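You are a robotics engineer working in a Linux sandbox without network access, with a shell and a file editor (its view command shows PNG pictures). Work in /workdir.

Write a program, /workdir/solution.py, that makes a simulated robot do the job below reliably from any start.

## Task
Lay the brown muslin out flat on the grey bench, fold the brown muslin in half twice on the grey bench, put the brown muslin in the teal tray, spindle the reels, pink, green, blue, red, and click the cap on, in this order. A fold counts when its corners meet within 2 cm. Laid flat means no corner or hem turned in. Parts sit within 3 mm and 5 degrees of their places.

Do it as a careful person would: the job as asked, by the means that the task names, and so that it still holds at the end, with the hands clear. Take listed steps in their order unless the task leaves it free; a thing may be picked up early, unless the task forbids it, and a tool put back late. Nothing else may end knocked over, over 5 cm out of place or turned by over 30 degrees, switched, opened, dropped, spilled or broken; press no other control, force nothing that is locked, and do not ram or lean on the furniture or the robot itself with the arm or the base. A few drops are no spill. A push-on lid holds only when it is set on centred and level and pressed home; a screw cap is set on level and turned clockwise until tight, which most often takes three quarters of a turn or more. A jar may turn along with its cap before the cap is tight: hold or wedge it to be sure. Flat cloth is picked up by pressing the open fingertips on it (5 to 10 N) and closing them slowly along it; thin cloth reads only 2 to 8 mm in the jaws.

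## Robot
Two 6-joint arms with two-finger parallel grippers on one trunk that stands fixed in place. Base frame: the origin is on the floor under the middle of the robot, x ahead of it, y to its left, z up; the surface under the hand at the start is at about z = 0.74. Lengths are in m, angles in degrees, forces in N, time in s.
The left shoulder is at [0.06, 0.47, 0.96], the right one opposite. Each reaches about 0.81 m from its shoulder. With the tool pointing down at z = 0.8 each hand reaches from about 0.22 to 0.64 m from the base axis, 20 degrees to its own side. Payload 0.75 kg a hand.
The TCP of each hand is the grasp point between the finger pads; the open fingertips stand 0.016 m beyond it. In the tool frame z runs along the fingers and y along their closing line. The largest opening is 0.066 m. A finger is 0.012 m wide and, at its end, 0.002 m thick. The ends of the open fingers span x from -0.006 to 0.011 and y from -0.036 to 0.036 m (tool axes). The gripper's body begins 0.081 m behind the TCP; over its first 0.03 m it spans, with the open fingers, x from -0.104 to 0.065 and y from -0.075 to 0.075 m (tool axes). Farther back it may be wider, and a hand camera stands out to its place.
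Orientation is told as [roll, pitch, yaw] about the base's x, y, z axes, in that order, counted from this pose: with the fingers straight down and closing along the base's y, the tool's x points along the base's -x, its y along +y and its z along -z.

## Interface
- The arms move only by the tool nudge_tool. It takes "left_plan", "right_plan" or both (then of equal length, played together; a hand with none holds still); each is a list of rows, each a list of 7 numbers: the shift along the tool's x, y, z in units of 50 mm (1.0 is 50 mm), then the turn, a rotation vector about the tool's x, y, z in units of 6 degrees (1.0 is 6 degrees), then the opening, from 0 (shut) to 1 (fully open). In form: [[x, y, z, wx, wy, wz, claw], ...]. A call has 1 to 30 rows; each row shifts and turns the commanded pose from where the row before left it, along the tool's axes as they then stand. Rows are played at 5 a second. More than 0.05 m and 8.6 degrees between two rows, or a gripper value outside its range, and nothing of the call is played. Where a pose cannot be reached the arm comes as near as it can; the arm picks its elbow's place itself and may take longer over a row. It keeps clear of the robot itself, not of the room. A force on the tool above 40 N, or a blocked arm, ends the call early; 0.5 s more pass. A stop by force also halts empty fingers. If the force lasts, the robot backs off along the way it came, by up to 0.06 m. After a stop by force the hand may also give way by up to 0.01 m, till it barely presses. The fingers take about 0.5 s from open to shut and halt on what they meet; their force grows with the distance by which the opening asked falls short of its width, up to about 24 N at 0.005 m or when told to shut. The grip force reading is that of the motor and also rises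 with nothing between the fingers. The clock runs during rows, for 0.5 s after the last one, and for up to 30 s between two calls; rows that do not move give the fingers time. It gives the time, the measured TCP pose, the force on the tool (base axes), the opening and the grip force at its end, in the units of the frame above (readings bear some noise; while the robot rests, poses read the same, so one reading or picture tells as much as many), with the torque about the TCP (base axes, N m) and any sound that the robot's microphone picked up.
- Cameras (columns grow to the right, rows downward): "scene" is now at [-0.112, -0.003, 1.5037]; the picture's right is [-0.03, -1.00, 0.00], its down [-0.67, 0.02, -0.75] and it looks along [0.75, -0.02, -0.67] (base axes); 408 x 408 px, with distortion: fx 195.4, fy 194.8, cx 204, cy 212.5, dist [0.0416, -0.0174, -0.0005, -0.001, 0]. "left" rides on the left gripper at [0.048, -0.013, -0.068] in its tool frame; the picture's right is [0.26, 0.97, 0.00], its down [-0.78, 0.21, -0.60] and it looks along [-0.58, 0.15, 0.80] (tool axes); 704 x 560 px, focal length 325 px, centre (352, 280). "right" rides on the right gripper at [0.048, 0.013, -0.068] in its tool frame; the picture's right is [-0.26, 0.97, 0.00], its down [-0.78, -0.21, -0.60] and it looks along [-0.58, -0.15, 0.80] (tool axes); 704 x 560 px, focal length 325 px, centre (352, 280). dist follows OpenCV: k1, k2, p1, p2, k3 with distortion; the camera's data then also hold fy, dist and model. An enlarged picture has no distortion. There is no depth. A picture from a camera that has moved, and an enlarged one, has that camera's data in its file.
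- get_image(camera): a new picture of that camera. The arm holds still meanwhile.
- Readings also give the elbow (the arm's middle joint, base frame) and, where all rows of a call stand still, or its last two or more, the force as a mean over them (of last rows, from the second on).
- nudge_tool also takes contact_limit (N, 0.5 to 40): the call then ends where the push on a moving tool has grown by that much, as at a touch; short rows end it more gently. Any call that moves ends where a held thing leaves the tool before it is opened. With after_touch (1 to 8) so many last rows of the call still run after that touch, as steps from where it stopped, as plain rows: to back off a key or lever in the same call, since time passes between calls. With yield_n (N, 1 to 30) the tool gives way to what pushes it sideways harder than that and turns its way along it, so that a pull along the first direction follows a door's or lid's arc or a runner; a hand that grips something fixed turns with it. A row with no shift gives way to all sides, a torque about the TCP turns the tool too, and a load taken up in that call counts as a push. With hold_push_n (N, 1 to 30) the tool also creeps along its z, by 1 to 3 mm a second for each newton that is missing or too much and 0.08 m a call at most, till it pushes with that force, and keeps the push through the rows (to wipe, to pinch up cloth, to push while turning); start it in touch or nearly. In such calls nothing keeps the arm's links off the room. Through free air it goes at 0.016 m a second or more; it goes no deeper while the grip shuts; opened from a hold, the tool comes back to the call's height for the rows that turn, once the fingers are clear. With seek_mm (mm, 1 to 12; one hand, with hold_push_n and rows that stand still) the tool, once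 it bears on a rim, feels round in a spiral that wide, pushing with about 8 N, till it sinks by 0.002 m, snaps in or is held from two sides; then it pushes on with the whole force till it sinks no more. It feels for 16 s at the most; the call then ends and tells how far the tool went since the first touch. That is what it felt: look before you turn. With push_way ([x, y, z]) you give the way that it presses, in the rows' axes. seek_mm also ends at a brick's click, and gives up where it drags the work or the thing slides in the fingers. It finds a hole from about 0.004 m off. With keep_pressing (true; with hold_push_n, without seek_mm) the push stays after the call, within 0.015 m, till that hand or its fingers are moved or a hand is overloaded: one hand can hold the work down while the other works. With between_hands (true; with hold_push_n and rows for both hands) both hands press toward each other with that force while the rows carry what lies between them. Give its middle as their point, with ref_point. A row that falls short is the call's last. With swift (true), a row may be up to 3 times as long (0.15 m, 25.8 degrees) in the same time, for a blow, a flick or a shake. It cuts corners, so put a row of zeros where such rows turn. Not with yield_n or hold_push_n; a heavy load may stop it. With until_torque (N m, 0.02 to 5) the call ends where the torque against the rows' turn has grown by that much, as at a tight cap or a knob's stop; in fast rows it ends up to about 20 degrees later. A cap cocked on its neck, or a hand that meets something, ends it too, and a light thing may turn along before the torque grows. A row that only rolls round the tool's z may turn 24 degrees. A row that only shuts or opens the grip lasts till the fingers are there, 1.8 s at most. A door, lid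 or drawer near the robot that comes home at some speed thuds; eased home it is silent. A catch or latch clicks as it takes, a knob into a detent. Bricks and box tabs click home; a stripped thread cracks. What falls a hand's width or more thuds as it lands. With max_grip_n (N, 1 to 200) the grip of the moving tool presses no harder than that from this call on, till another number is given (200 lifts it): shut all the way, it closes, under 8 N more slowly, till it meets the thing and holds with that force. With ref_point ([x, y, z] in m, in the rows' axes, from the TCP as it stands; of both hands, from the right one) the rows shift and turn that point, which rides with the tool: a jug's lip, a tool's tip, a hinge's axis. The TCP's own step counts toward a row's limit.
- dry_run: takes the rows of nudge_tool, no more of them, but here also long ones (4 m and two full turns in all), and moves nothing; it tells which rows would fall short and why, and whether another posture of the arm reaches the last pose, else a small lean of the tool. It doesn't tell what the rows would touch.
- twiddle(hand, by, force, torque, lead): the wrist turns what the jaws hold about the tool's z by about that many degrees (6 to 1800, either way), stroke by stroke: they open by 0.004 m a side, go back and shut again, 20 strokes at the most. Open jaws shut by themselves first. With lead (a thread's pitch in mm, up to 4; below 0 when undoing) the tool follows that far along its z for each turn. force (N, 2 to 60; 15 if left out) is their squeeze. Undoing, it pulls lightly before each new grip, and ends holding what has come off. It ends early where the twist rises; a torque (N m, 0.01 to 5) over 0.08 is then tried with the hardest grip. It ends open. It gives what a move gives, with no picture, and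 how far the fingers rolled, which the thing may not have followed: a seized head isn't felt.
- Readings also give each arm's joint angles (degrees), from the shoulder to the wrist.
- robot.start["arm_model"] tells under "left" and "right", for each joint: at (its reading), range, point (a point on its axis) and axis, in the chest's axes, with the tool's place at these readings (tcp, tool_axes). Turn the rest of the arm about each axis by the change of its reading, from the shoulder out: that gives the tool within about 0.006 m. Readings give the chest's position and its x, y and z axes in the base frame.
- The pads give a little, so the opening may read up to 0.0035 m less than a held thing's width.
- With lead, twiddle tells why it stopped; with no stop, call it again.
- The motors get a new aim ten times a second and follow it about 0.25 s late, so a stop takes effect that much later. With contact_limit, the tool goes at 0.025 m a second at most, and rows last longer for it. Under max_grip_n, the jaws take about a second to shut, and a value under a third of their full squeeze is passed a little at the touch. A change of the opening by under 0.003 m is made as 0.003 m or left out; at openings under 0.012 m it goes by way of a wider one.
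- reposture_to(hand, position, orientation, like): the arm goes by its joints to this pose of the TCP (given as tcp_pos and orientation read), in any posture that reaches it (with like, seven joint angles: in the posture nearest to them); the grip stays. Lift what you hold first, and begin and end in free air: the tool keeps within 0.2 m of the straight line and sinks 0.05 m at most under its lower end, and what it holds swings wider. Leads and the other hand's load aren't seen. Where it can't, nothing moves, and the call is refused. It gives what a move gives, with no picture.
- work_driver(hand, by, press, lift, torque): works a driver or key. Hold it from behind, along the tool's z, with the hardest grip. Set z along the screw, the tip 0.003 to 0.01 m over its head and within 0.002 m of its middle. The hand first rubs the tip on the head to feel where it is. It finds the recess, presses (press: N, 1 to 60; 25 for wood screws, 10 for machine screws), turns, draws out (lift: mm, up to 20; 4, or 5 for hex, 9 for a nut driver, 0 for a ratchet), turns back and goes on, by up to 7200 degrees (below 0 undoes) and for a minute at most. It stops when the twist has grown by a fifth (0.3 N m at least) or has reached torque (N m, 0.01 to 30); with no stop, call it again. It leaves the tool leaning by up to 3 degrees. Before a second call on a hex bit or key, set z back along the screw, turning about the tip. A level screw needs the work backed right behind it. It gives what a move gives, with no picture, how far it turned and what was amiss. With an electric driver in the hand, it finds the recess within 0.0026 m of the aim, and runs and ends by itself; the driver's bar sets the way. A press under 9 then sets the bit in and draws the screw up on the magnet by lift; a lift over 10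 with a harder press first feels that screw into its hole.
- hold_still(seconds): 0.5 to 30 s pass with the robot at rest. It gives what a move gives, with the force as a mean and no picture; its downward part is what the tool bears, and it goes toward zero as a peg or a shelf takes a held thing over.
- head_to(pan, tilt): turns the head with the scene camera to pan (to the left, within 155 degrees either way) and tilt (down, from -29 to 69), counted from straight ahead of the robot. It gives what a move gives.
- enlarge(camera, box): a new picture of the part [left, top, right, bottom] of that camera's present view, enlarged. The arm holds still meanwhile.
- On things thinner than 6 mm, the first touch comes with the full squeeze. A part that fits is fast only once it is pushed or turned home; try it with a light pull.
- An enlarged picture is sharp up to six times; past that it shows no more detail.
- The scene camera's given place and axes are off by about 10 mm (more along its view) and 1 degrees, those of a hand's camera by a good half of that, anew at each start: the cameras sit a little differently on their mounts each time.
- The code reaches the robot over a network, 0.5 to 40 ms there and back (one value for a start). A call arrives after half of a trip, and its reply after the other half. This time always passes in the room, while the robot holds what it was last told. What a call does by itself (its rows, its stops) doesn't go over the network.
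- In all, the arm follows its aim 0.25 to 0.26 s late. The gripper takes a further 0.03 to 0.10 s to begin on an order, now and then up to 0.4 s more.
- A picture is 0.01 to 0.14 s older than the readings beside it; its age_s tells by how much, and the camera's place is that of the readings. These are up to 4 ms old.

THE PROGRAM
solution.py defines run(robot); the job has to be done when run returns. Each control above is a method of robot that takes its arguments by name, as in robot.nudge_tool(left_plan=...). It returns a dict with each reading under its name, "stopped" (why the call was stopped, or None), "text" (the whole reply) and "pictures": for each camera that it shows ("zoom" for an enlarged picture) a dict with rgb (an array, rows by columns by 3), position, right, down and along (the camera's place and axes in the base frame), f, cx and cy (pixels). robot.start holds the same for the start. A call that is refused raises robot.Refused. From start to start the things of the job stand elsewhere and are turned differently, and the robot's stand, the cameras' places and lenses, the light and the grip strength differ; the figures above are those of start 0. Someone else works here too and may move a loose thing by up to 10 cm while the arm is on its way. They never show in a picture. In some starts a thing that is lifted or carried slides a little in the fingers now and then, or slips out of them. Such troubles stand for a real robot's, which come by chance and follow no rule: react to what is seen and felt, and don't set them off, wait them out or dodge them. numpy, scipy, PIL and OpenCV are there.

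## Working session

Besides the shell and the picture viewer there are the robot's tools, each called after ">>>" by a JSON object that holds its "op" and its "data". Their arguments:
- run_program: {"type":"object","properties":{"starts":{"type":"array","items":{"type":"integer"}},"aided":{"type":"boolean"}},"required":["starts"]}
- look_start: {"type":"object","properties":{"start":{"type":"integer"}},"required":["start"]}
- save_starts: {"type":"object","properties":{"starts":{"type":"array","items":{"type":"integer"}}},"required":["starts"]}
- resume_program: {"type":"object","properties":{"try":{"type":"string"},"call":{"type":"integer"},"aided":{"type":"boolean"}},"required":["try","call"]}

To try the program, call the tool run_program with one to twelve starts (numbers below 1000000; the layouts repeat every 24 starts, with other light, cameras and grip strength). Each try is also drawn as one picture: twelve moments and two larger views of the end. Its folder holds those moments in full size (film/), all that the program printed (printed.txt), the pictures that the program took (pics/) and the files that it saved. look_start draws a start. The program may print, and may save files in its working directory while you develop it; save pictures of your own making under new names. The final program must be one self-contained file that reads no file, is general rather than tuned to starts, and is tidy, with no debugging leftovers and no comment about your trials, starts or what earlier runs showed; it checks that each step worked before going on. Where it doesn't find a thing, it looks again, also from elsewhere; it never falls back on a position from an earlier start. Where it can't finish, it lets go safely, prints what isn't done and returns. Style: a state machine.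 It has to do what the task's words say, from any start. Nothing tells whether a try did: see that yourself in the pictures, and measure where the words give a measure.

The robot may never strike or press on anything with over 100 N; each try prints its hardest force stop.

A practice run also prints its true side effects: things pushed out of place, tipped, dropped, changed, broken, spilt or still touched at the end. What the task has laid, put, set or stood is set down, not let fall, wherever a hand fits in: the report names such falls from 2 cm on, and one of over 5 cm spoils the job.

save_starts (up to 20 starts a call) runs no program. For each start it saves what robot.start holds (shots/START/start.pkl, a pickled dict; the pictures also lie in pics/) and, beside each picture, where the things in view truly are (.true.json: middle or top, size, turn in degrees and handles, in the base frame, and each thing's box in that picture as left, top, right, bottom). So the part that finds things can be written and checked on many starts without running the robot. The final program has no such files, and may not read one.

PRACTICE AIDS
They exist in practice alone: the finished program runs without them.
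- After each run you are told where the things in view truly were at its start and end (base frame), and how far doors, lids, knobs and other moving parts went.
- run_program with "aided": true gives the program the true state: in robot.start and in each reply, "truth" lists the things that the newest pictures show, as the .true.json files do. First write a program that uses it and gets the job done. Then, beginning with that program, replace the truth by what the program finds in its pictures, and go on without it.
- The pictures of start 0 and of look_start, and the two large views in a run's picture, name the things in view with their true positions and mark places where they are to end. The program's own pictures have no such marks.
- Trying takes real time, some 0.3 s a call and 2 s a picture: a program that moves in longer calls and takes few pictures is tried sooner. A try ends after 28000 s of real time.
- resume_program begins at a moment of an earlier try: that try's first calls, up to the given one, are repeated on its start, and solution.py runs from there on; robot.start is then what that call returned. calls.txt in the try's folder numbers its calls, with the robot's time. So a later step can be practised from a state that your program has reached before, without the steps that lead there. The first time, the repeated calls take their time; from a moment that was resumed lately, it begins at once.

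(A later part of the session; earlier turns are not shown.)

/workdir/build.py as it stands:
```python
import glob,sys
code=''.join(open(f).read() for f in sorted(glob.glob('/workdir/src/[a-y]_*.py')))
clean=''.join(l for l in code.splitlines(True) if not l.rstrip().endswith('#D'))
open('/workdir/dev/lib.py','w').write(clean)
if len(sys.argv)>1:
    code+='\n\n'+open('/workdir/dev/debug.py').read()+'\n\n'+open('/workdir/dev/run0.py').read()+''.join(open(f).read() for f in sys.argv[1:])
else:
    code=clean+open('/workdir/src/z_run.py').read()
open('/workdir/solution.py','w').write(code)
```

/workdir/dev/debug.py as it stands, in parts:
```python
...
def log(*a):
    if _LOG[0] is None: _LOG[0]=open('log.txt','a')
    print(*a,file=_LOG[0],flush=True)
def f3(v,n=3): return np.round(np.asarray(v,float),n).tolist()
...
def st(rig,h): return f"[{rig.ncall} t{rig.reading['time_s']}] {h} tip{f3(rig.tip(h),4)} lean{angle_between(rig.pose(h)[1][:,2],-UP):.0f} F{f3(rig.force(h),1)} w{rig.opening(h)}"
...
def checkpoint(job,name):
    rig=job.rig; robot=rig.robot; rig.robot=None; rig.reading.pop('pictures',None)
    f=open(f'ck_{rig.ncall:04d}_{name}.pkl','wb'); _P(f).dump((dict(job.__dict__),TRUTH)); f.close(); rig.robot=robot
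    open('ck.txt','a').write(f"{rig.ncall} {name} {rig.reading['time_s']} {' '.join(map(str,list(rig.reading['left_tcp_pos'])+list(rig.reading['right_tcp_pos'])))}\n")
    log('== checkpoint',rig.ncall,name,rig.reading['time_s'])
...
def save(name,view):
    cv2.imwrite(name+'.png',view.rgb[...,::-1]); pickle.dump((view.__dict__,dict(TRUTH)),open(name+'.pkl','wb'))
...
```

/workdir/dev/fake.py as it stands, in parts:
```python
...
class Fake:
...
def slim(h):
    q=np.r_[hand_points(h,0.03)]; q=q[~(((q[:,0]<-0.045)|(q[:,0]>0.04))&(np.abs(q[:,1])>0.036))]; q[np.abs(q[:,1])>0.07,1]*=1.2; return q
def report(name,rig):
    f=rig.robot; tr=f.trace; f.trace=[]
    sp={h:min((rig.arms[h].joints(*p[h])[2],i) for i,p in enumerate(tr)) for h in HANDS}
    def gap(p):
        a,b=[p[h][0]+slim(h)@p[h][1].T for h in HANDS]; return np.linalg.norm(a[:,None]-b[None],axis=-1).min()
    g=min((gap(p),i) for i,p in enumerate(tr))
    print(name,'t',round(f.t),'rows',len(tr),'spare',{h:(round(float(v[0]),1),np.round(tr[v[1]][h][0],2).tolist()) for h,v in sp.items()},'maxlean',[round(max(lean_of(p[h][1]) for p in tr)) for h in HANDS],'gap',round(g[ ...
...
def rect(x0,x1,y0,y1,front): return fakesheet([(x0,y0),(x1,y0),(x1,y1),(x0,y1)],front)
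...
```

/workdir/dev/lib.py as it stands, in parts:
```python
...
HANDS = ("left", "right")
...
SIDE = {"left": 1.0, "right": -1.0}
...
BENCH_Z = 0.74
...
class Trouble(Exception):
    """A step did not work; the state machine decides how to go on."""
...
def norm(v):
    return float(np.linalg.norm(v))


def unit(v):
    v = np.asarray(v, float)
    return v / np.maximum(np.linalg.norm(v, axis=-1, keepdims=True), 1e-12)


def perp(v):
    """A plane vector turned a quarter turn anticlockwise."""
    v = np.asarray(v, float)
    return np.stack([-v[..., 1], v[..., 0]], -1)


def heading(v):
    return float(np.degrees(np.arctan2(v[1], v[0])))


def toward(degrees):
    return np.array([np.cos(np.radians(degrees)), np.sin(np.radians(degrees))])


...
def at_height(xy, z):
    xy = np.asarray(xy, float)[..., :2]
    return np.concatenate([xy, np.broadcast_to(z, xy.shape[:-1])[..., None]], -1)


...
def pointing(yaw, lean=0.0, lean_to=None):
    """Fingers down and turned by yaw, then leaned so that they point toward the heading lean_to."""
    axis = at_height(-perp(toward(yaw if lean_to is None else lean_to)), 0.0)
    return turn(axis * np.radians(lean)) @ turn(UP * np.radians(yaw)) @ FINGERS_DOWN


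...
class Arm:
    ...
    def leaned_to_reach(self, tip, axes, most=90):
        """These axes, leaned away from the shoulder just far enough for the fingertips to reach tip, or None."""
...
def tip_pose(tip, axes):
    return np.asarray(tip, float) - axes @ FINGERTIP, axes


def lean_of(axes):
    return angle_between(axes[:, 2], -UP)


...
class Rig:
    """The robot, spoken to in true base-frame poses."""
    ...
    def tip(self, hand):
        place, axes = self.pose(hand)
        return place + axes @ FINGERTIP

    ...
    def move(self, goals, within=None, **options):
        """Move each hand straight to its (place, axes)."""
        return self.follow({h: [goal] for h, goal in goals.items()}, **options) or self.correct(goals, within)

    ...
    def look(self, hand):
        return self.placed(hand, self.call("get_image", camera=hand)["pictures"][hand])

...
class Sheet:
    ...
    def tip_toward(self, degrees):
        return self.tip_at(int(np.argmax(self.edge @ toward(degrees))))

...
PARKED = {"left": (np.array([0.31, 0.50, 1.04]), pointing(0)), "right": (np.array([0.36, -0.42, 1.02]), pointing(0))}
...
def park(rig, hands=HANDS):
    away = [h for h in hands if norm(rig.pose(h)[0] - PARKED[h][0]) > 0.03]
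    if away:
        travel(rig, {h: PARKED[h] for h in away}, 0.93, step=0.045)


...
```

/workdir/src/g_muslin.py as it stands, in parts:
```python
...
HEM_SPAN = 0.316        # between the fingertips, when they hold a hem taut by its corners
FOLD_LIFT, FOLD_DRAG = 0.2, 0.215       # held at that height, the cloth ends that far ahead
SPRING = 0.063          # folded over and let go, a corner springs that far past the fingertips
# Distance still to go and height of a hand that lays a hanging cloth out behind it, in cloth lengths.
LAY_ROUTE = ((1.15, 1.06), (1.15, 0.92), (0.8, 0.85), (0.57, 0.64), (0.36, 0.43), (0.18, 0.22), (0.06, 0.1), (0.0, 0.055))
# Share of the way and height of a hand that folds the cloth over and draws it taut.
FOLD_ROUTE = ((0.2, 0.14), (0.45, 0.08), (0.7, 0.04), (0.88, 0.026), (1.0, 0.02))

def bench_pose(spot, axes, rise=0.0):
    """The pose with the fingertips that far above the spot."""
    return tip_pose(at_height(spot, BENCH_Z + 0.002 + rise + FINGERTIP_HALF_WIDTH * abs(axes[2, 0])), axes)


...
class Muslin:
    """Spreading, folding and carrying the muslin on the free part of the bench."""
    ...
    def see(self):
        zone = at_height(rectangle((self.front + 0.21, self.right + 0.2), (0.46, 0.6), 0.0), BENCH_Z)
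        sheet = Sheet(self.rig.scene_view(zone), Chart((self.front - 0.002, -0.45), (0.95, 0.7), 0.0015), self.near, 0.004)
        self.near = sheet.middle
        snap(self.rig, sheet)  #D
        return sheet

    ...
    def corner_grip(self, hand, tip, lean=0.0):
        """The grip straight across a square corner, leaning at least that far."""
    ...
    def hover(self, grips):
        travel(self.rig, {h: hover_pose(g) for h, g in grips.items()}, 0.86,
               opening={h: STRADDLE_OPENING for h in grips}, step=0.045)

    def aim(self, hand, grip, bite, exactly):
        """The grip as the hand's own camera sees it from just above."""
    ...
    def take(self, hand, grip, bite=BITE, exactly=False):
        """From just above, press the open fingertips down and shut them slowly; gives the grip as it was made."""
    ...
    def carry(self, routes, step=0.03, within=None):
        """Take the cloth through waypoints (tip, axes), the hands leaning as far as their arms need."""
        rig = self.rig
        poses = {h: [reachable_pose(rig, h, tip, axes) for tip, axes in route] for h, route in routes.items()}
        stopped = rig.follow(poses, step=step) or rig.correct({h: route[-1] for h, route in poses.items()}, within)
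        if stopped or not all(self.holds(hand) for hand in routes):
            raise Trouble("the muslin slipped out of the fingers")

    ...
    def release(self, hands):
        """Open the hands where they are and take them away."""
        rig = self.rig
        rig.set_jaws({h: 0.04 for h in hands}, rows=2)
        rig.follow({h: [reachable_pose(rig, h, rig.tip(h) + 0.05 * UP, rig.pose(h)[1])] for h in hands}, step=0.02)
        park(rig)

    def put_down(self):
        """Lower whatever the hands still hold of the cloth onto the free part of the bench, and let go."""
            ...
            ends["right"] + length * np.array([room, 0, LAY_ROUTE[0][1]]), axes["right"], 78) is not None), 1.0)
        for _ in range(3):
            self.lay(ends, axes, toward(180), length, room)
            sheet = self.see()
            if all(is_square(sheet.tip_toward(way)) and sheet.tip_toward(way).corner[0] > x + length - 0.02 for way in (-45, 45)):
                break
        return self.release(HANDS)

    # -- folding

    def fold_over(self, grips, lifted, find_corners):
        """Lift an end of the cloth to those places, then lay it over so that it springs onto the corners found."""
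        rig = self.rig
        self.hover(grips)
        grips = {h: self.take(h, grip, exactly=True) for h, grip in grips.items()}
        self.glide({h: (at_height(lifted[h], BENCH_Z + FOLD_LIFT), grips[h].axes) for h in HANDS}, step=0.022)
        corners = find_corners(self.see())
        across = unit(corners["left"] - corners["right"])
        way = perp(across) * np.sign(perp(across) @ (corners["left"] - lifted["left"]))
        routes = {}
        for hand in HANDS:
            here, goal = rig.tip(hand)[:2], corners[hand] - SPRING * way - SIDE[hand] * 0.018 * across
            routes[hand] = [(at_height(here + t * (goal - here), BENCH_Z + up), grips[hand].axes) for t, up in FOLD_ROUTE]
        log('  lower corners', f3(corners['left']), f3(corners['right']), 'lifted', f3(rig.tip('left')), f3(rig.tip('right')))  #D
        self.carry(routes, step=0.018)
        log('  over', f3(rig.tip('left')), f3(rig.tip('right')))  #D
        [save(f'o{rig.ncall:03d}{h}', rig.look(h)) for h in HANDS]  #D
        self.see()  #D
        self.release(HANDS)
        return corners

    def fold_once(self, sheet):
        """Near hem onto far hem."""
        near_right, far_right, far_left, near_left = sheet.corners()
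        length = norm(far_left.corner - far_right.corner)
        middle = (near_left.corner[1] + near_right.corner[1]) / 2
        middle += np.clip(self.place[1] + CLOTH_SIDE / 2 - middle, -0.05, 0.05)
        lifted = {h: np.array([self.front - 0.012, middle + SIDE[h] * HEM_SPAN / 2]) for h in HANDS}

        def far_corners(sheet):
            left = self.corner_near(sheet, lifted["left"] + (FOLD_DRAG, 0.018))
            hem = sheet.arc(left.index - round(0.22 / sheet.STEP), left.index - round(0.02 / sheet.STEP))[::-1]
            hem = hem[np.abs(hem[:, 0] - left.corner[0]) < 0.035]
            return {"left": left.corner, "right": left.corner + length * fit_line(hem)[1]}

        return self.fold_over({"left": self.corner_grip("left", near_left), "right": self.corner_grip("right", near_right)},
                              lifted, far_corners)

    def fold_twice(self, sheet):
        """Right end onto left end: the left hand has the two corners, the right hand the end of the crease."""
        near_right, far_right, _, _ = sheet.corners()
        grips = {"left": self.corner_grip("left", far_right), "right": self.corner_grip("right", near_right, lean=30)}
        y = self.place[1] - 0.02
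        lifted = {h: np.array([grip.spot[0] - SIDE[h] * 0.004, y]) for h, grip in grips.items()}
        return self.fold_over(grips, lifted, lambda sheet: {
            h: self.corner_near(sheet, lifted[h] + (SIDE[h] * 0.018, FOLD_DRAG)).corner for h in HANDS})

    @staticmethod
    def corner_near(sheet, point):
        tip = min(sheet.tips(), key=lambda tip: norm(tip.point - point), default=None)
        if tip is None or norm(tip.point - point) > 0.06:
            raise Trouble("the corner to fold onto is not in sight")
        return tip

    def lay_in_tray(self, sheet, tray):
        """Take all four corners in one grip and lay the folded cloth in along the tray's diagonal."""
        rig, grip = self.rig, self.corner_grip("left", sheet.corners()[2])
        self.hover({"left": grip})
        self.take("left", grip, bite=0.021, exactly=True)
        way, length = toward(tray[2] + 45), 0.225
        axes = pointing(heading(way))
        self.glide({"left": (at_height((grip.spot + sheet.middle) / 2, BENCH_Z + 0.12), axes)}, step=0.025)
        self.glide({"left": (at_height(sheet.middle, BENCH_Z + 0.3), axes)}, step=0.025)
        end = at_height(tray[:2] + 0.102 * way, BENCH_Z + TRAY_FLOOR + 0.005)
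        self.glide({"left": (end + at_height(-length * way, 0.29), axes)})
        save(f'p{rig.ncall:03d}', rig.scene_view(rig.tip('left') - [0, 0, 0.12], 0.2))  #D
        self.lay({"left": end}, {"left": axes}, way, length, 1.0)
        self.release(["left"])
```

```bash
cd /workdir; cat dev/fake.py /tmp/fk.py dev/sheet.py; cat runs/048_start14/log.txt | tail -30; cat runs/043_start14/log.txt | tail -32
```

```text
import sys; sys.path.insert(0,'/workdir/dev')
from sheet import *
import lib
class Fake:
    def __init__(s,n):
        s.start=pickle.load(open(f'/workdir/shots/{n}/start.pkl','rb')); s.pose={h:read_pose(s.start,h) for h in HANDS}; s.w={h:0.066 for h in HANDS}; s.t=0; s.trace=[]; s.thick=0.002
    def nudge_tool(s,left_plan=None,right_plan=None,**k):
        plans={h:p for h,p in (('left',left_plan),('right',right_plan)) if p}
        for i in range(len(next(iter(plans.values())))):
            for h,p in plans.items():
                r=np.array(p[i]); a,R=s.pose[h]
                assert norm(r[:3])<=1.0 and norm(r[3:6])*6<=8.6,(h,r)
                s.pose[h]=(a+R@r[:3]*0.05,R@turn(np.radians(r[3:6]*6))); s.w[h]=max(r[6]*0.066,s.thick)
            s.t+=0.2; s.trace.append(dict(s.pose))
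        s.t+=0.5; out={'stopped':None,'time_s':s.t}
        for h in HANDS:
            out[h+'_tcp_pos']=s.pose[h][0]; out[h+'_orientation']=Rotation.from_matrix(s.pose[h][1]@FINGERS_DOWN.T).as_euler('xyz',degrees=True); out[h+'_opening']=s.w[h]
        return out
def slim(h):
    q=np.r_[hand_points(h,0.03)]; q=q[~(((q[:,0]<-0.045)|(q[:,0]>0.04))&(np.abs(q[:,1])>0.036))]; q[np.abs(q[:,1])>0.07,1]*=1.2; return q
def report(name,rig):
    f=rig.robot; tr=f.trace; f.trace=[]
    sp={h:min((rig.arms[h].joints(*p[h])[2],i) for i,p in enumerate(tr)) for h in HANDS}
    def gap(p):
        a,b=[p[h][0]+slim(h)@p[h][1].T for h in HANDS]; return np.linalg.norm(a[:,None]-b[None],axis=-1).min()
    g=min((gap(p),i) for i,p in enumerate(tr))
    print(name,'t',round(f.t),'rows',len(tr),'spare',{h:(round(float(v[0]),1),np.round(tr[v[1]][h][0],2).tolist()) for h,v in sp.items()},'maxlean',[round(max(lean_of(p[h][1]) for p in tr)) for h in HANDS],'gap',round(g[0],3),g[1]); f.t=0
def fakesheet(corners,front):
    class V: grey=np.array([180,180,180.]); 
    ch=Chart((front-0.002,-0.45),(0.95,0.7),0.0015); im=np.full(ch.shape+(3,),180,np.uint8)
    cv2.fillPoly(im,[np.round(ch.to_cells(np.array(corners))).astype(np.int32)],(170,130,80)); V.rgb=im; ch.draw=lambda v,i,z:i
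    return Sheet(V,ch,np.array([0.45,0.1]),0.004)
def rect(x0,x1,y0,y1,front): return fakesheet([(x0,y0),(x1,y0),(x1,y1),(x0,y1)],front)
if __name__=='__main__':
  for front,right in ((0.28,-0.1),(0.23,-0.05)):
    rig=Rig(Fake(14)); rig.move(PARKED); rig.robot.trace=[]
    m=Muslin(rig,front,right,[]); m.aim=lambda h,g,b,e:g; x,y=m.place
    def go(name,fn,*sheets):
        q=list(sheets); m.see=lambda:q.pop(0) if len(q)>1 else q[0]
        try: fn()
        except Trouble as e: print('TROUBLE',name,e); m.put_down(); park(rig)
        report(name,rig)
    heap=fakesheet([(0.47,0.0),(0.53,-0.1),(0.6,0.0),(0.53,0.1)],front)
    go('crossR',lambda:m.open_crosswise(m.lift_by_a_corner(fakesheet([(0.47,-0.05),(0.45,-0.14),(0.55,-0.07),(0.6,0.0),(0.53,0.02)],front))),fakesheet([(front+0.2,right),(front+0.22,0.1),(front+0.08,0.2),(front+0.07,0.05)],front))
    go('crossL',lambda:m.open_crosswise(m.lift_by_a_corner(fakesheet([(0.47,0.15),(0.53,0.1),(0.6,0.15),(0.53,0.25)],front))),fakesheet([(front+0.2,0.3),(front+0.22,0.1),(front+0.1,right+0.07),(front+0.07,0.15)],front))
    tri=fakesheet([(front+0.045,right+0.235),(front+0.3,right+0.01),(front+0.3,right+0.45),(front+0.26,right+0.485)],front)
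    go('rough',lambda:m.open_further(tri),tri)
    flat=rect(x,x+0.352,y-0.02,y+0.332,front)
    go('fine',lambda:m.open_further(flat),rect(x,x+0.352,y,y+0.352,front))
    for dy in (0,-0.03,0.03):
        y=m.place[1]+dy
        go('fold1',lambda:m.fold_once(rect(x,x+0.352,y,y+0.352,front)),rect(x,front+0.2,y,y+0.352,front))
        go('fold2',lambda:m.fold_twice(rect(front+0.035,front+0.205,y,y+0.352,front)),rect(front+0.035,front+0.205,m.place[1],m.place[1]+0.195,front))
    y=m.place[1]
    go('stow',lambda:m.lay_in_tray(rect(front+0.035,front+0.205,y+0.025,y+0.195,front),np.array([front+0.135,right+0.67,0])),flat)
import sys; sys.path.insert(0,'/workdir/dev')
from fake import *
log=lambda *a:None; st=lambda *a:''; f3=lambda *a:''; save=checkpoint=lambda *a:None
for f in ('t15',): exec(open(f'/workdir/dev/{f}.py').read().split('\n',1)[1])
class J: pass
for front,right in ((0.28,-0.1),(0.23,-0.05)):
    job=J(); rig=job.rig=Rig(Fake(14)); rig.move(PARKED); rig.robot.trace=[]; rig.look=lambda h:None; rig.ncall=0
    m=job.muslin=Muslin(rig,front,right,[]); x,y=m.place; m.aim=lambda h,g,b,e:g
    m.see=lambda:rect(x,x+0.352,y-0.04,y+0.312,front)
    tcorners=lambda rig:np.array([[front+0.21,right+0.04,0.74],[front+0.21,right+0.39,0.74]])
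    for f in (drape,roll):
        try: f(job)
        except Trouble as e: print(e); rig.move(PARKED)
        report(f.__name__,rig)
import sys,pickle; sys.path.insert(0,'/workdir/dev')
from lib import *
def load(f):
    d,T=pickle.load(open(f,'rb')); v=View.__new__(View); v.__dict__=d
    if getattr(v,'grey',None) is None: v.grey=bench_grey(v)
    return v,T
def show(t): return f"({t.corner[0]:.3f},{t.corner[1]:.3f} a{t.angle:.0f} c{t.crooked*1000:.1f} b{t.blunt*1000:.1f}{' SQ' if is_square(t) else ''})"
if __name__=='__main__':
  for k,f in enumerate(sys.argv[1:]):
    v,T=load(f); front=T['small project board']['centre'][0]-0.19
    sh=Sheet(v,Chart((front-0.002,-0.45),(0.95,0.7),0.0015),np.array([0.45,0.05]),0.004); im=sh.chart.draw(v,v.rgb,0.742).copy()
    for u in sh.chart.to_cells(sh.edge): im[int(round(u[1])),int(round(u[0]))]=(0,255,0)
    for t in sh.tips():
        u=sh.chart.to_cells(t.point).astype(int); cv2.circle(im,tuple(u),4,(255,0,0),1)
        p=sh.straddle_spot(t,heading(t.inward),0.064,0.017)
        if p is not None: cv2.line(im,*[tuple(sh.chart.to_cells(p+s*0.032*perp(t.inward)).astype(int)) for s in (1,-1)],(255,0,255),1)
    for c in T['brown muslin']['own_corners']: cv2.circle(im,tuple(sh.chart.to_cells(np.array(c)).astype(int)),2,(0,0,255),-1)
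    a,b=sh.chart.to_cells(np.array([[front,-0.2],[front+0.45,0.45]])).astype(int)
    im=np.ascontiguousarray(im[a[1]:b[1],a[0]:b[0]].transpose(1,0,2)[::-1,::-1,::-1]); cv2.putText(im,f.split('/')[-2][4:]+' '+f.split('/')[-1][:-4],(60,12),0,0.45,(0,0,0))
    cv2.imwrite(f'/tmp/sh{k:02d}.png',im)
    if '-q' not in sys.argv[0]: print(f,round(sh.share,2),*[show(t) for t in sh.corners()]); print('    ',T['brown muslin']['own_corners'])
restore /workdir/runs/015_start14/ck_0136_end.pkl 0.0002
experiment 0
s137 share 0.98 (0.297,-0.091 a84 c1.9 b4.4) (0.646,-0.088 a95 c0.7 b1.0) (0.633,0.266 a91 c0.6 b1.9) (0.294,0.252 a86 c2.5 b3.9)
     true [[0.302, -0.092, 0.741], [0.651, -0.092, 0.741], [0.637, 0.265, 0.741], [0.292, 0.254, 0.752]] open 0.96 top 0.752
  pressed True [0.306, 0.239] yaw -45 [146 t232.5] left tip[0.3082, 0.2389, 0.743] lean1 F[1.2, -0.5, 4.4] w0.0539
  shut [148 t235.9] left tip[0.307, 0.2405, 0.7524] lean1 F[1.2, -0.6, -2.5] w0.0012
  pressed True [0.305, -0.075] yaw 46 [153 t239.6] right tip[0.3034, -0.0783, 0.7429] lean0 F[0.5, -2.5, 6.9] w0.0534
  shut [155 t249.0] right tip[0.3009, -0.0787, 0.7476] lean1 F[0.8, 2.1, -3.3] w0.0016
s159 share 1.59 (0.328,-0.039 a113 c3.2 b5.8) (0.709,-0.084 a77 c6.4 b14.3) (0.774,0.570 a39 c6.0 b0.4) (0.310,0.335 a121 c1.0 b0.4)
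     true [[0.277, -0.043, 1.121], [0.311, -0.04, 0.785], [0.276, 0.31, 0.799], [0.278, 0.286, 1.126]] open 0.11 top 1.134
s162 share 1.29 (0.341,-0.053 a91 c1.0 b1.5) (0.742,-0.053 a131 c5.4 b1.7) (0.729,0.337 a352 c2.9 b24.4) (0.346,0.300 a88 c0.7 b3.4)
     true [[0.53, -0.046, 0.928], [0.341, -0.054, 0.741], [0.346, 0.3, 0.742], [0.534, 0.285, 0.933]] open 0.62 top 0.941
s166 share 0.5 (0.340,-0.052 a89 c0.9 b1.8) (0.456,-0.052 a204 c7.1 b2.5) (0.518,0.374 a9 c8.7 b39.2) (0.350,0.300 a91 c0.6 b2.5)
     true [[0.399, -0.041, 0.82], [0.342, -0.054, 0.741], [0.349, 0.3, 0.742], [0.407, 0.287, 0.833]] open 0.52 top 0.841
[0.36, 0.282] [0.356, -0.036] [171 t263.8] left tip[0.3599, 0.2822, 0.7561] lean0 F[0.5, -0.7, 1.2] w0.0011 [171 t263.8] right tip[0.3556, -0.0357, 0.7584] lean0 F[-1.6, -2.9, 1.2] w0.0016
s172 share 0.4 (0.341,-0.055 a79 c6.7 b4.2) (0.513,0.011 a121 c4.3 b3.5) (0.506,0.299 a133 c3.7 b1.3) (0.351,0.378 a14 c7.9 b78.2)
     true [[0.353, -0.039, 0.769], [0.342, -0.054, 0.741], [0.349, 0.3, 0.742], [0.357, 0.286, 0.769]] open 0.5 top 0.777
s178 share 0.52 (0.343,-0.052 a93 c0.6 b1.1) (0.519,-0.056 a90 c1.1 b0.4) (0.516,0.299 a97 c1.3 b0.4) (0.349,0.299 a92 c0.9 b1.7)
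     true [[0.355, -0.047, 0.75], [0.342, -0.054, 0.741], [0.349, 0.3, 0.743], [0.355, 0.29, 0.76]] open 0.51 top 0.765
== checkpoint 178 fold 269.6
== checkpoint 178 spread 269.6
restore /workdir/runs/030_start14/ck_0177_folded.pkl 0.0003
experiment 0
s178 share 0.49 (0.321,-0.091 a85 c1.0 b4.9) (0.496,-0.092 a91 c1.1 b0.7) (0.493,0.267 a87 c0.6 b5.7) (0.323,0.259 a89 c0.9 b5.2)
     true [[0.492, -0.089, 0.745], [0.495, -0.094, 0.748], [0.495, 0.263, 0.741], [0.488, 0.266, 0.741]] open 0.5 top 0.753
 grab [0.48, -0.076] 0.064 5 
      [186 t296.0] left tip[0.4804, -0.0761, 0.749] lean33 F[-2.7, 4.4, 1.6] w0.0641 
      [187 t299.8] left tip[0.4882, -0.0753, 0.7447] lean34 F[-2.5, 4.6, 5.4] w0.0022 
      [188 t301.1] left tip[0.4833, -0.0786, 0.7445] lean34 F[4.5, -5.2, -2.8] w0.0022
 grab [0.337, -0.076] 0.064 5 
      [196 t307.4] right tip[0.3368, -0.0781, 0.7461] lean28 F[0.0, -0.2, 2.8] w0.064 
      [197 t311.5] right tip[0.3348, -0.0746, 0.7458] lean28 F[-3.7, -3.6, 9.2] w0.0022 
      [198 t312.6] right tip[0.3345, -0.076, 0.7477] lean28 F[1.0, 2.5, -3.4] w0.0022
[200 t316.9] left tip[0.4715, -0.0356, 1.134] lean46 F[-2.2, 1.4, -0.1] w0.0022 [200 t316.9] right tip[0.3376, -0.0369, 1.1139] lean29 F[2.0, 3.6, 1.3] w0.0021
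s201 share 0.25 (0.161,-0.067 a4 c3.4 b206.5) (1.003,-0.056 a20 c6.7 b60.6) (0.969,-0.004 a50 c7.3 b19.2) (0.312,-0.058 a12 c3.2 b54.9)
     true [[0.478, -0.038, 1.144], [0.48, -0.043, 1.143], [0.491, -0.072, 0.813], [0.479, -0.075, 0.809]] open 0.09 top 1.145
s205 share 0.2 (0.280,0.071 a111 c0.4 b0.4) (0.459,0.075 a106 c4.1 b5.2) (0.432,0.217 a68 c6.9 b1.8) (0.292,0.173 a131 c2.3 b2.3)
     true [[0.484, 0.16, 0.908], [0.485, 0.156, 0.904], [0.434, 0.034, 0.743], [0.418, 0.016, 0.752]] open 0.24 top 0.944
lower [[0.434, 0.034, 0.743], [0.418, 0.016, 0.752]] [207 t321.0] left tip[0.4745, 0.1673, 0.9069] lean1 F[5.6, -4.4, -0.2] w0.0022 [207 t321.0] right tip[0.3384, 0.1671, 0.9306] lean46 F[-2.0, -6.4, -1.1] w0.0021
s209 share 0.25 (0.274,0.092 a105 c3.1 b5.3) (0.422,-0.050 a12 c8.2 b63.2) (0.586,0.129 a74 c5.0 b1.9) (0.342,0.204 a129 c2.6 b6.1)
     true [[0.56, 0.072, 0.815], [0.561, 0.068, 0.811], [0.429, 0.025, 0.744], [0.41, 0.009, 0.75]] open 0.27 top 0.828
[0.581, 0.043] [0.444, 0.043] [212 t326.2] left tip[0.5823, 0.0431, 0.7565] lean24 F[2.9, -2.0, 0.0] w0.0022 [212 t326.2] right tip[0.4434, 0.0437, 0.7552] lean39 F[-0.7, -0.8, 1.4] w0.0021
s213 share 0.26 (0.412,0.005 a71 c6.4 b4.4) (0.571,0.066 a102 c3.8 b1.2) (0.533,0.174 a103 c2.2 b6.9) (0.277,0.107 a95 c0.7 b3.0)
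     true [[0.59, 0.036, 0.763], [0.592, 0.032, 0.76], [0.428, 0.019, 0.743], [0.408, 0.006, 0.749]] open 0.28 top 0.792
s219 share 0.3 (0.278,0.108 a97 c1.1 b1.9) (0.619,0.048 a35 c1.7 b11.1) (0.535,0.178 a97 c1.8 b5.0) (0.322,0.175 a137 c2.8 b4.1)
     true [[0.598, 0.047, 0.757], [0.596, 0.044, 0.756], [0.428, 0.019, 0.743], [0.408, 0.006, 0.75]] open 0.3 top 0.787
== checkpoint 219 twice 333.0
== checkpoint 219 spread 333.0
```

```bash
cd /workdir; ls runs/043_start14/ | tr '\n' ' '; ./m 3 420 runs/043_start14/s205.png runs/043_start14/o206left.png runs/043_start14/o207right.png runs/043_start14/s209.png runs/043_start14/s213.png runs/043_start14/s219.png
```

```text
calls.txt ck.txt ck_0219_spread.pkl ck_0219_twice.pkl film film.png g188.pkl g188.png g198.pkl g198.png log.txt o201left.pkl o201left.png o202right.pkl o202right.png o205left.pkl o205left.png o206right.pkl o206right.png o209left.pkl o209left.png o210right.pkl o210right.png o213left.pkl o213left.png o214right.pkl o214right.png pics printed.txt s178.pkl s178.png s201.pkl s201.png s205.pkl s205.png s209.pkl s209.png s213.pkl s213.png s219.pkl s219.png solution.py 
```

View /workdir/view/a.png

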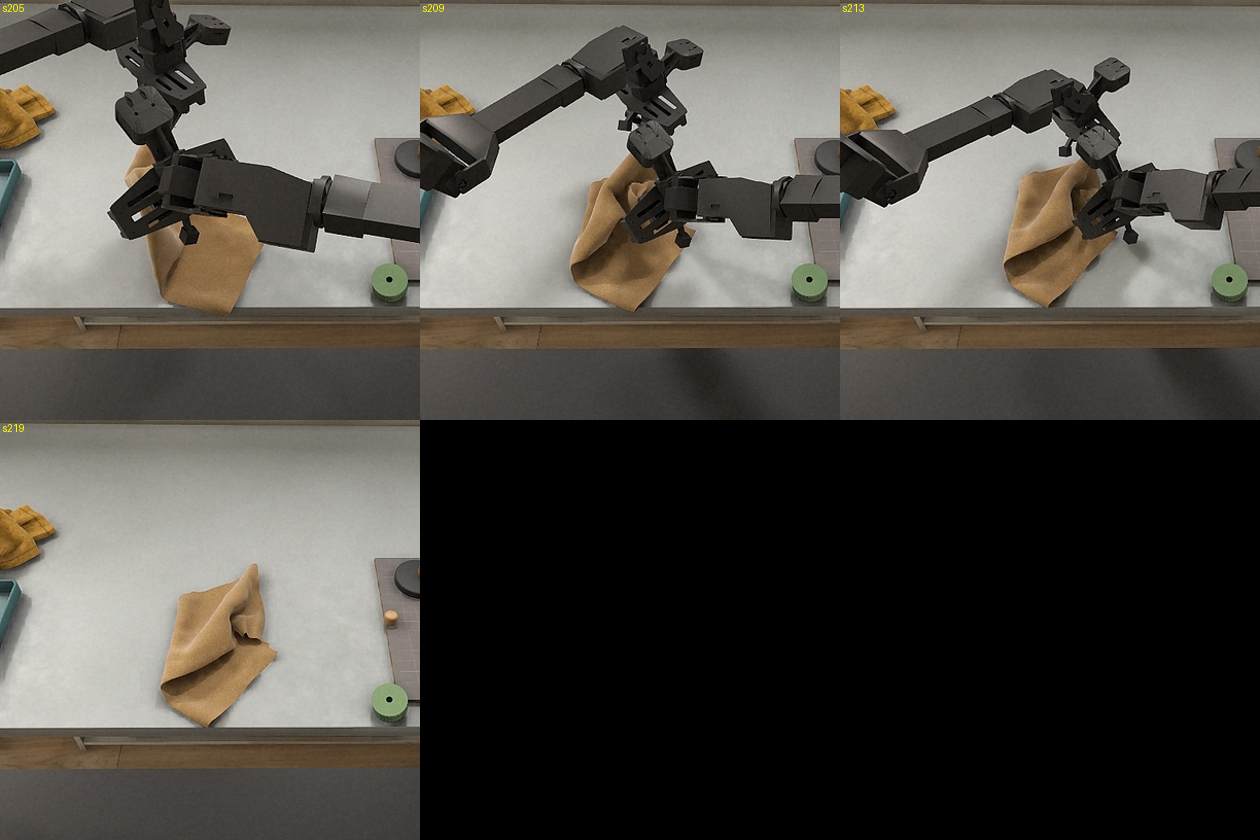

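```bash
cd /workdir; python - <<'E'
import re
s=open('src/g_muslin.py').read()
a=s.index("    # -- folding"); b=s.index("    def lay_in_tray")
new='''    # -- folding

    def drape(self, grips, start, way, axes_at):
        """Lift an end of the cloth, and lower it so that the free half lies down flat behind the hands.

        Gives that half's corner for each hand, and the span of the hands."""
        rig = self.rig
        self.hover(grips)
        grips = {h: self.take(h, grip, FOLD_BITE, exactly=True) for h, grip in grips.items()}
        apart = grips["left"].spot - grips["right"].spot
        span, across = norm(apart) + FOLD_SLACK, perp(way) * np.sign(perp(way) @ apart)
        here, starts = {h: grips[h].spot for h in HANDS}, {h: start + SIDE[h] * span / 2 * across for h in HANDS}
        lift = ((0.2, 0.1), (0.5, 0.25), (0.8, 0.36), (1.0, 0.37))
        for _ in range(3):
            self.carry({h: [(at_height(xy, BENCH_Z + up), axes_at(h, xy))
                            for t, up in lift for xy in [here[h] + t * (starts[h] - here[h])]] for h in HANDS}, 0.035, 0.004)
            self.see()  #D
            for part in (DRAPE_ROUTE[:1], DRAPE_ROUTE[1:]):
                self.carry({h: [(at_height(xy, BENCH_Z + up), axes_at(h, xy))
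                                for ahead, up in part for xy in [starts[h] + ahead * way]] for h in HANDS}, 0.03, 0.004)
                log('  draping', st(rig, 'left'), st(rig, 'right'))  #D
            sheet = self.see()
            tips = {h: sheet.tip_toward(heading(SIDE[h] * across - way)) for h in HANDS}
            end = tips["left"].corner - tips["right"].corner
            log('  lower', *[f3([*t.corner, t.angle, t.crooked, t.blunt]) for t in tips.values()], f3(norm(end) - span), f3(end @ way))  #D
            if all(map(is_square, tips.values())) and 0.005 < norm(end) - span < 0.045 and abs(unit(end) @ way) < 0.15:
                return {h: tip.corner for h, tip in tips.items()}, span
            here, lift = {h: rig.tip(h)[:2] for h in HANDS}, ((0.3, 0.27), (0.8, 0.36), (1.0, 0.37))
        raise Trouble("the free half of the muslin does not lie down flat")

    def fold(self, grips, start, way, axes_at, lead):
        """Fold the held end onto the free one; lead tells how much the right hand's corner counts in the aim."""
        rig = self.rig
        corners, span = self.drape(grips, start, way, axes_at)
        across = unit(corners["left"] - corners["right"])
        inward = perp(across) * np.sign(perp(across) @ way)
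        middle = (lead * (corners["right"] + (FOLD_INSET + span / 2) * across)
                  + (1 - lead) * (corners["left"] - (FOLD_INSET + span / 2) * across) + FOLD_SHORT * inward)
        here, goals = {h: rig.tip(h)[:2] for h in HANDS}, {h: middle + SIDE[h] * span / 2 * across for h in HANDS}
        for part, step in ((FOLD_ROUTE[:3], 0.02), (FOLD_ROUTE[3:], 0.015)):
            self.carry({h: [(at_height(xy, BENCH_Z + up), axes_at(h, xy))
                            for t, up in part for xy in [here[h] + t * (goals[h] - here[h])]] for h in HANDS}, step, 0.003)
        log('  over', f3(goals['left']), f3(goals['right']), st(rig, 'left'), st(rig, 'right'))  #D
        self.see(); [save(f'o{rig.ncall:03d}{h}', rig.look(h)) for h in HANDS]  #D
        self.release(HANDS)

    def fold_once(self, sheet):
        """Near hem onto far hem."""
        near_right, _, _, near_left = sheet.corners()
        self.fold({"left": self.corner_grip("left", near_left), "right": self.corner_grip("right", near_right)},
                  np.array([self.front - 0.015, self.right + 0.28]), toward(0), lambda hand, _: pointing(-SIDE[hand] * 45), 0.5)

    def fold_twice(self, sheet):
        """Right end onto left end: the right hand has two corners, the left hand the end of the crease."""
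        near_right, far_right, _, _ = sheet.corners()

        def axes_at(hand, xy):
            return pointing(-45) if hand == "left" else pointing(45, np.interp(xy[1] - self.right, (0.05, 0.2), (28, 46)))

        grips = {"left": self.corner_grip("left", far_right),
                 "right": self.corner_grip("right", near_right, lean_of(axes_at("right", near_right.corner)))}
        self.fold(grips, np.array([self.front + 0.125, self.right + 0.04]), toward(90), axes_at, 1.0)

'''
s=s[:a]+new+s[b:]
a=s.index("FOLD_LIFT, FOLD_DRAG"); b=s.index("# Distance still to go")
s=s[:a]+'''FOLD_BITE, FOLD_SLACK = 0.018, -0.002
FOLD_SHORT, FOLD_INSET = 0.004, 0.01        # where the fingertips let a corner go, counted from the corner below
'''+s[b:]
a=s.index("# Share of the way and height"); b=s.index("\n\ndef bench_pose")
s=s[:a]+'''# Distance gone and height of a hand that lays down only the free half of a hanging cloth.
DRAPE_ROUTE = ((0.01, 0.335), (0.07, 0.315), (0.13, 0.285), (0.2, 0.23), (0.255, 0.18))
# Share of the way back and height of a hand that lays the held half over the free one.
FOLD_ROUTE = ((0.25, 0.165), (0.5, 0.13), (0.75, 0.085), (0.92, 0.04), (1.0, 0.014))
'''+s[b:]
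open('src/g_muslin.py','w').write(s)
E
cat > dev/t16.py <<'E'
exec(open('/workdir/dev/t9.py').read())
def f1(job): job.muslin.fold_once(job.muslin.see()); job.muslin.see(); checkpoint(job,'fold')
def f2(job): job.muslin.fold_twice(job.muslin.see()); job.muslin.see(); checkpoint(job,'twice')
EXPERIMENTS=[lambda job:(f1(job),f2(job))]
E
python build.py dev/t16.py
cat > /tmp/fk.py <<'E'
import sys; sys.path.insert(0,'/workdir/dev')
from fake import *
for front,right in ((0.28,-0.1),(0.23,-0.05)):
    rig=Rig(Fake(14)); rig.move(PARKED); rig.robot.trace=[]
    m=Muslin(rig,front,right,[]); x,y=m.place; m.aim=lambda h,g,b,e:g
    def go(name,fn,*sheets):
        q=list(sheets); m.see=lambda:q.pop(0) if len(q)>1 else q[0]
        try: fn()
        except Trouble as e: print('TROUBLE',name,e); m.put_down(); park(rig)
        report(name,rig)
    y1=right+0.28-0.176
    go('fold1',lambda:m.fold_once(rect(x,x+0.352,y,y+0.352,front)),rect(front+0.048,front+0.22,y1,y1+0.352,front))
    go('fold2',lambda:m.fold_twice(rect(front+0.048,front+0.222,y1,y1+0.352,front)),rect(front+0.038,front+0.212,right+0.105,right+0.3,front))
E
OMP_NUM_THREADS=1 python /tmp/fk.py
```

```text
fold1 t 37 rows 117 spare {'left': (3.8, [0.27, 0.34, 1.13]), 'right': (0.1, [0.46, 0.01, 0.98])} maxlean [0, 27] gap 0.132 92
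fold2 t 35 rows 129 spare {'left': (0.7, [0.48, 0.05, 0.84]), 'right': (3.4, [0.33, 0.19, 0.93])} maxlean [48, 46] gap 0.002 80
TROUBLE fold1 the left hand cannot reach [0.23 0.38 1.1 ]
fold1 t 27 rows 78 spare {'left': (6.9, [0.29, 0.4, 0.95]), 'right': (9.0, [0.36, -0.4, 1.01])} maxlean [0, 1] gap 0.134 10
fold2 t 34 rows 123 spare {'left': (2.1, [0.43, 0.05, 1.07]), 'right': (1.8, [0.27, 0.24, 0.93])} maxlean [33, 57] gap 0.003 68
```

```bash
cd /workdir; cat > /tmp/s2.py <<'E'
import sys; sys.path.insert(0,'/workdir/dev')
from fake import *
from scipy.spatial import cKDTree
rig=Rig(Fake(14)); Q={h:slim(h) for h in HANDS}
def gap(p):
    a,b=[p[h][0]+Q[h]@p[h][1].T for h in HANDS]; return cKDTree(a).query(b)[0].min()
def ev(mid,th,up,ax,span=0.148,sgn=1):
    w=toward(th); ac=perp(w)*sgn; p={}
    for h in HANDS:
        tip=at_height(mid+SIDE[h]*span/2*ac,BENCH_Z+up); a=rig.arms[h].leaned_to_reach(tip,ax[h],30 if up>0.03 else 6)
        if a is None: return -1,h
        p[h]=tip_pose(tip,a)
    return round(gap(p),3),[round(lean_of(p[h][1])) for h in HANDS]
print('relative geometry')
for yl,ll,yr,lr in ((-45,35,45,35),(-45,30,45,30),(-45,20,45,40),(-45,0,45,45),(-42,35,55,38),(-35,20,35,20),(-35,0,35,40),(-45,10,-60,10),(-45,20,-45,0),(-45,30,-45,0),(-45,20,-90,0),(-45,25,-25,0),(-25,20,25,20),(-45,0,135,0),(-45,30,135,0)):
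    ax={'left':pointing(yl,ll),'right':pointing(yr,lr)}
    p={h:tip_pose(np.array([0.4,SIDE[h]*0.074,0.75]),ax[h]) for h in HANDS}; print((yl,ll,yr,lr),round(gap(p),3))
print('drapes')
for th in (0,15,30):
  for s in ((0.27,0.0),(0.27,0.05),(0.27,0.1),(0.3,0.0)):
    ax={'left':pointing(th-45,33),'right':pointing(th+45,33)}
    print(th,s,[ev(np.array(s)+d*toward(th),th,up,ax) for d,up in ((0,0.37),(0.13,0.285),(0.255,0.18),(0.07,0.014))])
print('grips')
for psi in (45,55,65,75):
  for c in ((0.31,0.04),(0.31,0.08),(0.33,0.0)):
    ax={'left':pointing(psi-45,33),'right':pointing(psi+45,33)}
    print(psi,c,ev(np.array(c)+0.013*toward(psi)-0.088*perp(toward(psi)),psi,0.002,ax))
E
OMP_NUM_THREADS=1 python /tmp/s2.py
```

```text
relative geometry
(-45, 35, 45, 35) 0.045
(-45, 30, 45, 30) 0.032
(-45, 20, 45, 40) 0.041
(-45, 0, 45, 45) 0.032
(-42, 35, 55, 38) 0.061
(-35, 20, 35, 20) 0.0
(-35, 0, 35, 40) 0.02
(-45, 10, -60, 10) 0.009
(-45, 20, -45, 0) 0.006
(-45, 30, -45, 0) 0.031
(-45, 20, -90, 0) 0.017
(-45, 25, -25, 0) 0.002
(-25, 20, 25, 20) 0.001
(-45, 0, 135, 0) 0.003
(-45, 30, 135, 0) 0.011
drapes
0 (0.27, 0.0) [(np.float64(0.04), [33, 33]), (np.float64(0.04), [33, 33]), (np.float64(0.04), [33, 33]), (-1, 'left')]
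0 (0.27, 0.05) [(np.float64(0.04), [33, 33]), (np.float64(0.04), [33, 33]), (np.float64(0.04), [33, 33]), (-1, 'left')]
0 (0.27, 0.1) [(np.float64(0.04), [33, 33]), (np.float64(0.04), [33, 33]), (np.float64(0.04), [33, 33]), (-1, 'left')]
0 (0.3, 0.0) [(np.float64(0.04), [33, 33]), (np.float64(0.04), [33, 33]), (np.float64(0.04), [33, 33]), (-1, 'left')]
15 (0.27, 0.0) [(np.float64(0.04), [33, 33]), (np.float64(0.04), [33, 33]), (np.float64(0.04), [33, 33]), (-1, 'right')]
15 (0.27, 0.05) [(np.float64(0.04), [33, 33]), (np.float64(0.04), [33, 33]), (np.float64(0.043), [33, 36]), (-1, 'left')]
15 (0.27, 0.1) [(np.float64(0.04), [33, 33]), (np.float64(0.04), [33, 33]), (np.float64(0.06), [33, 48]), (-1, 'left')]
15 (0.3, 0.0) [(np.float64(0.04), [33, 33]), (np.float64(0.04), [33, 33]), (np.float64(0.04), [33, 33]), (-1, 'right')]
30 (0.27, 0.0) [(np.float64(0.04), [33, 33]), (np.float64(0.04), [33, 33]), (np.float64(0.049), [33, 41]), (np.float64(0.04), [33, 33])]
30 (0.27, 0.05) [(np.float64(0.04), [33, 33]), (np.float64(0.04), [33, 33]), (np.float64(0.066), [33, 53]), (np.float64(0.04), [33, 33])]
30 (0.27, 0.1) [(np.float64(0.04), [33, 33]), (np.float64(0.046), [33, 39]), (-1, 'right'), (np.float64(0.04), [33, 33])]
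30 (0.3, 0.0) [(np.float64(0.04), [33, 33]), (np.float64(0.04), [33, 33]), (np.float64(0.056), [33, 47]), (np.float64(0.04), [33, 33])]
grips
45 (0.31, 0.04) (np.float64(0.04), [33, 33])
45 (0.31, 0.08) (np.float64(0.04), [33, 33])
45 (0.33, 0.0) (np.float64(0.04), [33, 33])
55 (0.31, 0.04) (np.float64(0.04), [33, 33])
55 (0.31, 0.08) (np.float64(0.04), [33, 33])
55 (0.33, 0.0) (np.float64(0.04), [33, 33])
65 (0.31, 0.04) (np.float64(0.04), [33, 33])
65 (0.31, 0.08) (np.float64(0.039), [33, 35])
65 (0.33, 0.0) (np.float64(0.04), [33, 33])
75 (0.31, 0.04) (-1, 'right')
75 (0.31, 0.08) (-1, 'right')
75 (0.33, 0.0) (np.float64(0.038), [33, 35])
```

```bash
cd /workdir; python - <<'E'
s=open('/tmp/s2.py').read().split("print('relative")[0]
s=s.replace("30 if up>0.03 else 6","50").replace("return round(gap(p),3)","return float(round(gap(p),3))")
s+='''
for th in (90,105,120):
  for s in ((0.40,-0.06),(0.42,-0.02),(0.44,-0.02),(0.46,-0.04)):
   for lr,dl,dr in ((35,0,0),(45,0,0),(40,15,0)):
    ax={'left':pointing(th-135+dl,0),'right':pointing(th-45+dr,lr)}
    print(th,s,lr,dl,[ev(np.array(s)+d*toward(th),th,up,ax,sgn=-1) for d,up in ((0,0.37),(0.13,0.285),(0.255,0.18),(0.07,0.014))])
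'''
open('/tmp/s3.py','w').write(s)
E
OMP_NUM_THREADS=1 python /tmp/s3.py
```

```text
90 (0.4, -0.06) 35 0 [(0.006, [48, 35]), (0.012, [15, 35]), (0.038, [0, 43]), (0.024, [9, 35])]
90 (0.4, -0.06) 45 0 [(0.023, [48, 45]), (0.008, [15, 45]), (0.046, [0, 45]), (-1, 'right')]
90 (0.4, -0.06) 40 15 [(0.018, [48, 40]), (0.027, [15, 40]), (0.042, [0, 43]), (0.039, [9, 40])]
90 (0.42, -0.02) 35 0 [(0.004, [45, 35]), (0.016, [12, 35]), (0.043, [0, 58]), (0.034, [3, 35])]
90 (0.42, -0.02) 45 0 [(0.015, [45, 45]), (0.013, [12, 45]), (0.052, [0, 59]), (0.037, [3, 45])]
90 (0.42, -0.02) 40 15 [(0.011, [45, 40]), (0.033, [12, 40]), (0.061, [0, 60]), (0.037, [3, 40])]
90 (0.44, -0.02) 35 0 [(0.007, [48, 35]), (0.009, [15, 35]), (0.048, [0, 61]), (0.024, [9, 35])]
90 (0.44, -0.02) 45 0 [(0.013, [48, 45]), (0.007, [15, 45]), (0.056, [0, 62]), (0.021, [9, 45])]
90 (0.44, -0.02) 40 15 [(0.01, [48, 40]), (0.025, [15, 40]), (0.063, [0, 60]), (0.038, [9, 40])]
90 (0.46, -0.04) 35 0 [(-1, 'left'), (0.009, [21, 35]), (0.043, [0, 55]), (0.011, [15, 35])]
90 (0.46, -0.04) 45 0 [(-1, 'left'), (0.01, [21, 45]), (0.051, [0, 56]), (-1, 'right')]
90 (0.46, -0.04) 40 15 [(-1, 'left'), (0.015, [21, 40]), (0.063, [0, 57]), (0.027, [15, 40])]
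105 (0.4, -0.06) 35 0 [(0.023, [45, 35]), (0.03, [6, 35]), (0.033, [0, 35]), (-1, 'right')]
105 (0.4, -0.06) 45 0 [(0.047, [45, 45]), (0.032, [6, 45]), (0.046, [0, 45]), (-1, 'right')]
105 (0.4, -0.06) 40 15 [(0.034, [45, 40]), (0.039, [6, 40]), (0.038, [0, 40]), (-1, 'right')]
105 (0.42, -0.02) 35 0 [(0.014, [39, 35]), (0.035, [3, 35]), (0.042, [0, 41]), (-1, 'right')]
105 (0.42, -0.02) 45 0 [(0.039, [39, 45]), (0.038, [3, 45]), (0.046, [0, 45]), (-1, 'right')]
105 (0.42, -0.02) 40 15 [(0.022, [39, 40]), (0.038, [3, 40]), (0.038, [0, 40]), (-1, 'right')]
105 (0.44, -0.02) 35 0 [(0.016, [45, 35]), (0.03, [6, 35]), (0.043, [0, 41]), (0.033, [0, 35])]
105 (0.44, -0.02) 45 0 [(0.04, [45, 45]), (0.031, [6, 45]), (0.046, [0, 45]), (-1, 'right')]
105 (0.44, -0.02) 40 15 [(0.028, [45, 40]), (0.039, [6, 40]), (0.042, [0, 43]), (-1, 'right')]
105 (0.46, -0.04) 35 0 [(-1, 'left'), (0.02, [12, 35]), (0.038, [0, 38]), (-1, 'right')]
105 (0.46, -0.04) 45 0 [(-1, 'left'), (0.018, [12, 45]), (0.046, [0, 45]), (-1, 'right')]
105 (0.46, -0.04) 40 15 [(-1, 'left'), (0.038, [12, 40]), (0.038, [0, 40]), (-1, 'right')]
120 (0.4, -0.06) 35 0 [(0.036, [39, 35]), (0.033, [0, 35]), (0.033, [0, 35]), (0.033, [0, 35])]
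120 (0.4, -0.06) 45 0 [(0.061, [39, 45]), (0.046, [0, 45]), (0.046, [0, 45]), (-1, 'right')]
120 (0.4, -0.06) 40 15 [(0.044, [39, 40]), (0.038, [0, 40]), (0.038, [0, 40]), (-1, 'right')]
120 (0.42, -0.02) 35 0 [(0.028, [36, 35]), (0.033, [0, 35]), (0.033, [0, 35]), (0.033, [0, 35])]
120 (0.42, -0.02) 45 0 [(0.053, [36, 45]), (0.046, [0, 45]), (0.046, [0, 45]), (-1, 'right')]
120 (0.42, -0.02) 40 15 [(0.036, [36, 40]), (0.038, [0, 40]), (0.038, [0, 40]), (0.038, [0, 40])]
120 (0.44, -0.02) 35 0 [(0.031, [39, 35]), (0.033, [0, 35]), (0.033, [0, 35]), (0.033, [0, 35])]
120 (0.44, -0.02) 45 0 [(0.055, [39, 45]), (0.046, [0, 45]), (0.046, [0, 45]), (-1, 'right')]
120 (0.44, -0.02) 40 15 [(0.039, [39, 40]), (0.038, [0, 40]), (0.038, [0, 40]), (0.038, [0, 40])]
120 (0.46, -0.04) 35 0 [(0.037, [45, 35]), (0.031, [6, 35]), (0.033, [0, 35]), (0.036, [3, 35])]
120 (0.46, -0.04) 45 0 [(0.062, [45, 45]), (0.035, [6, 45]), (0.046, [0, 45]), (-1, 'right')]
120 (0.46, -0.04) 40 15 [(0.047, [45, 40]), (0.041, [6, 40]), (0.038, [0, 40]), (0.039, [3, 40])]
```

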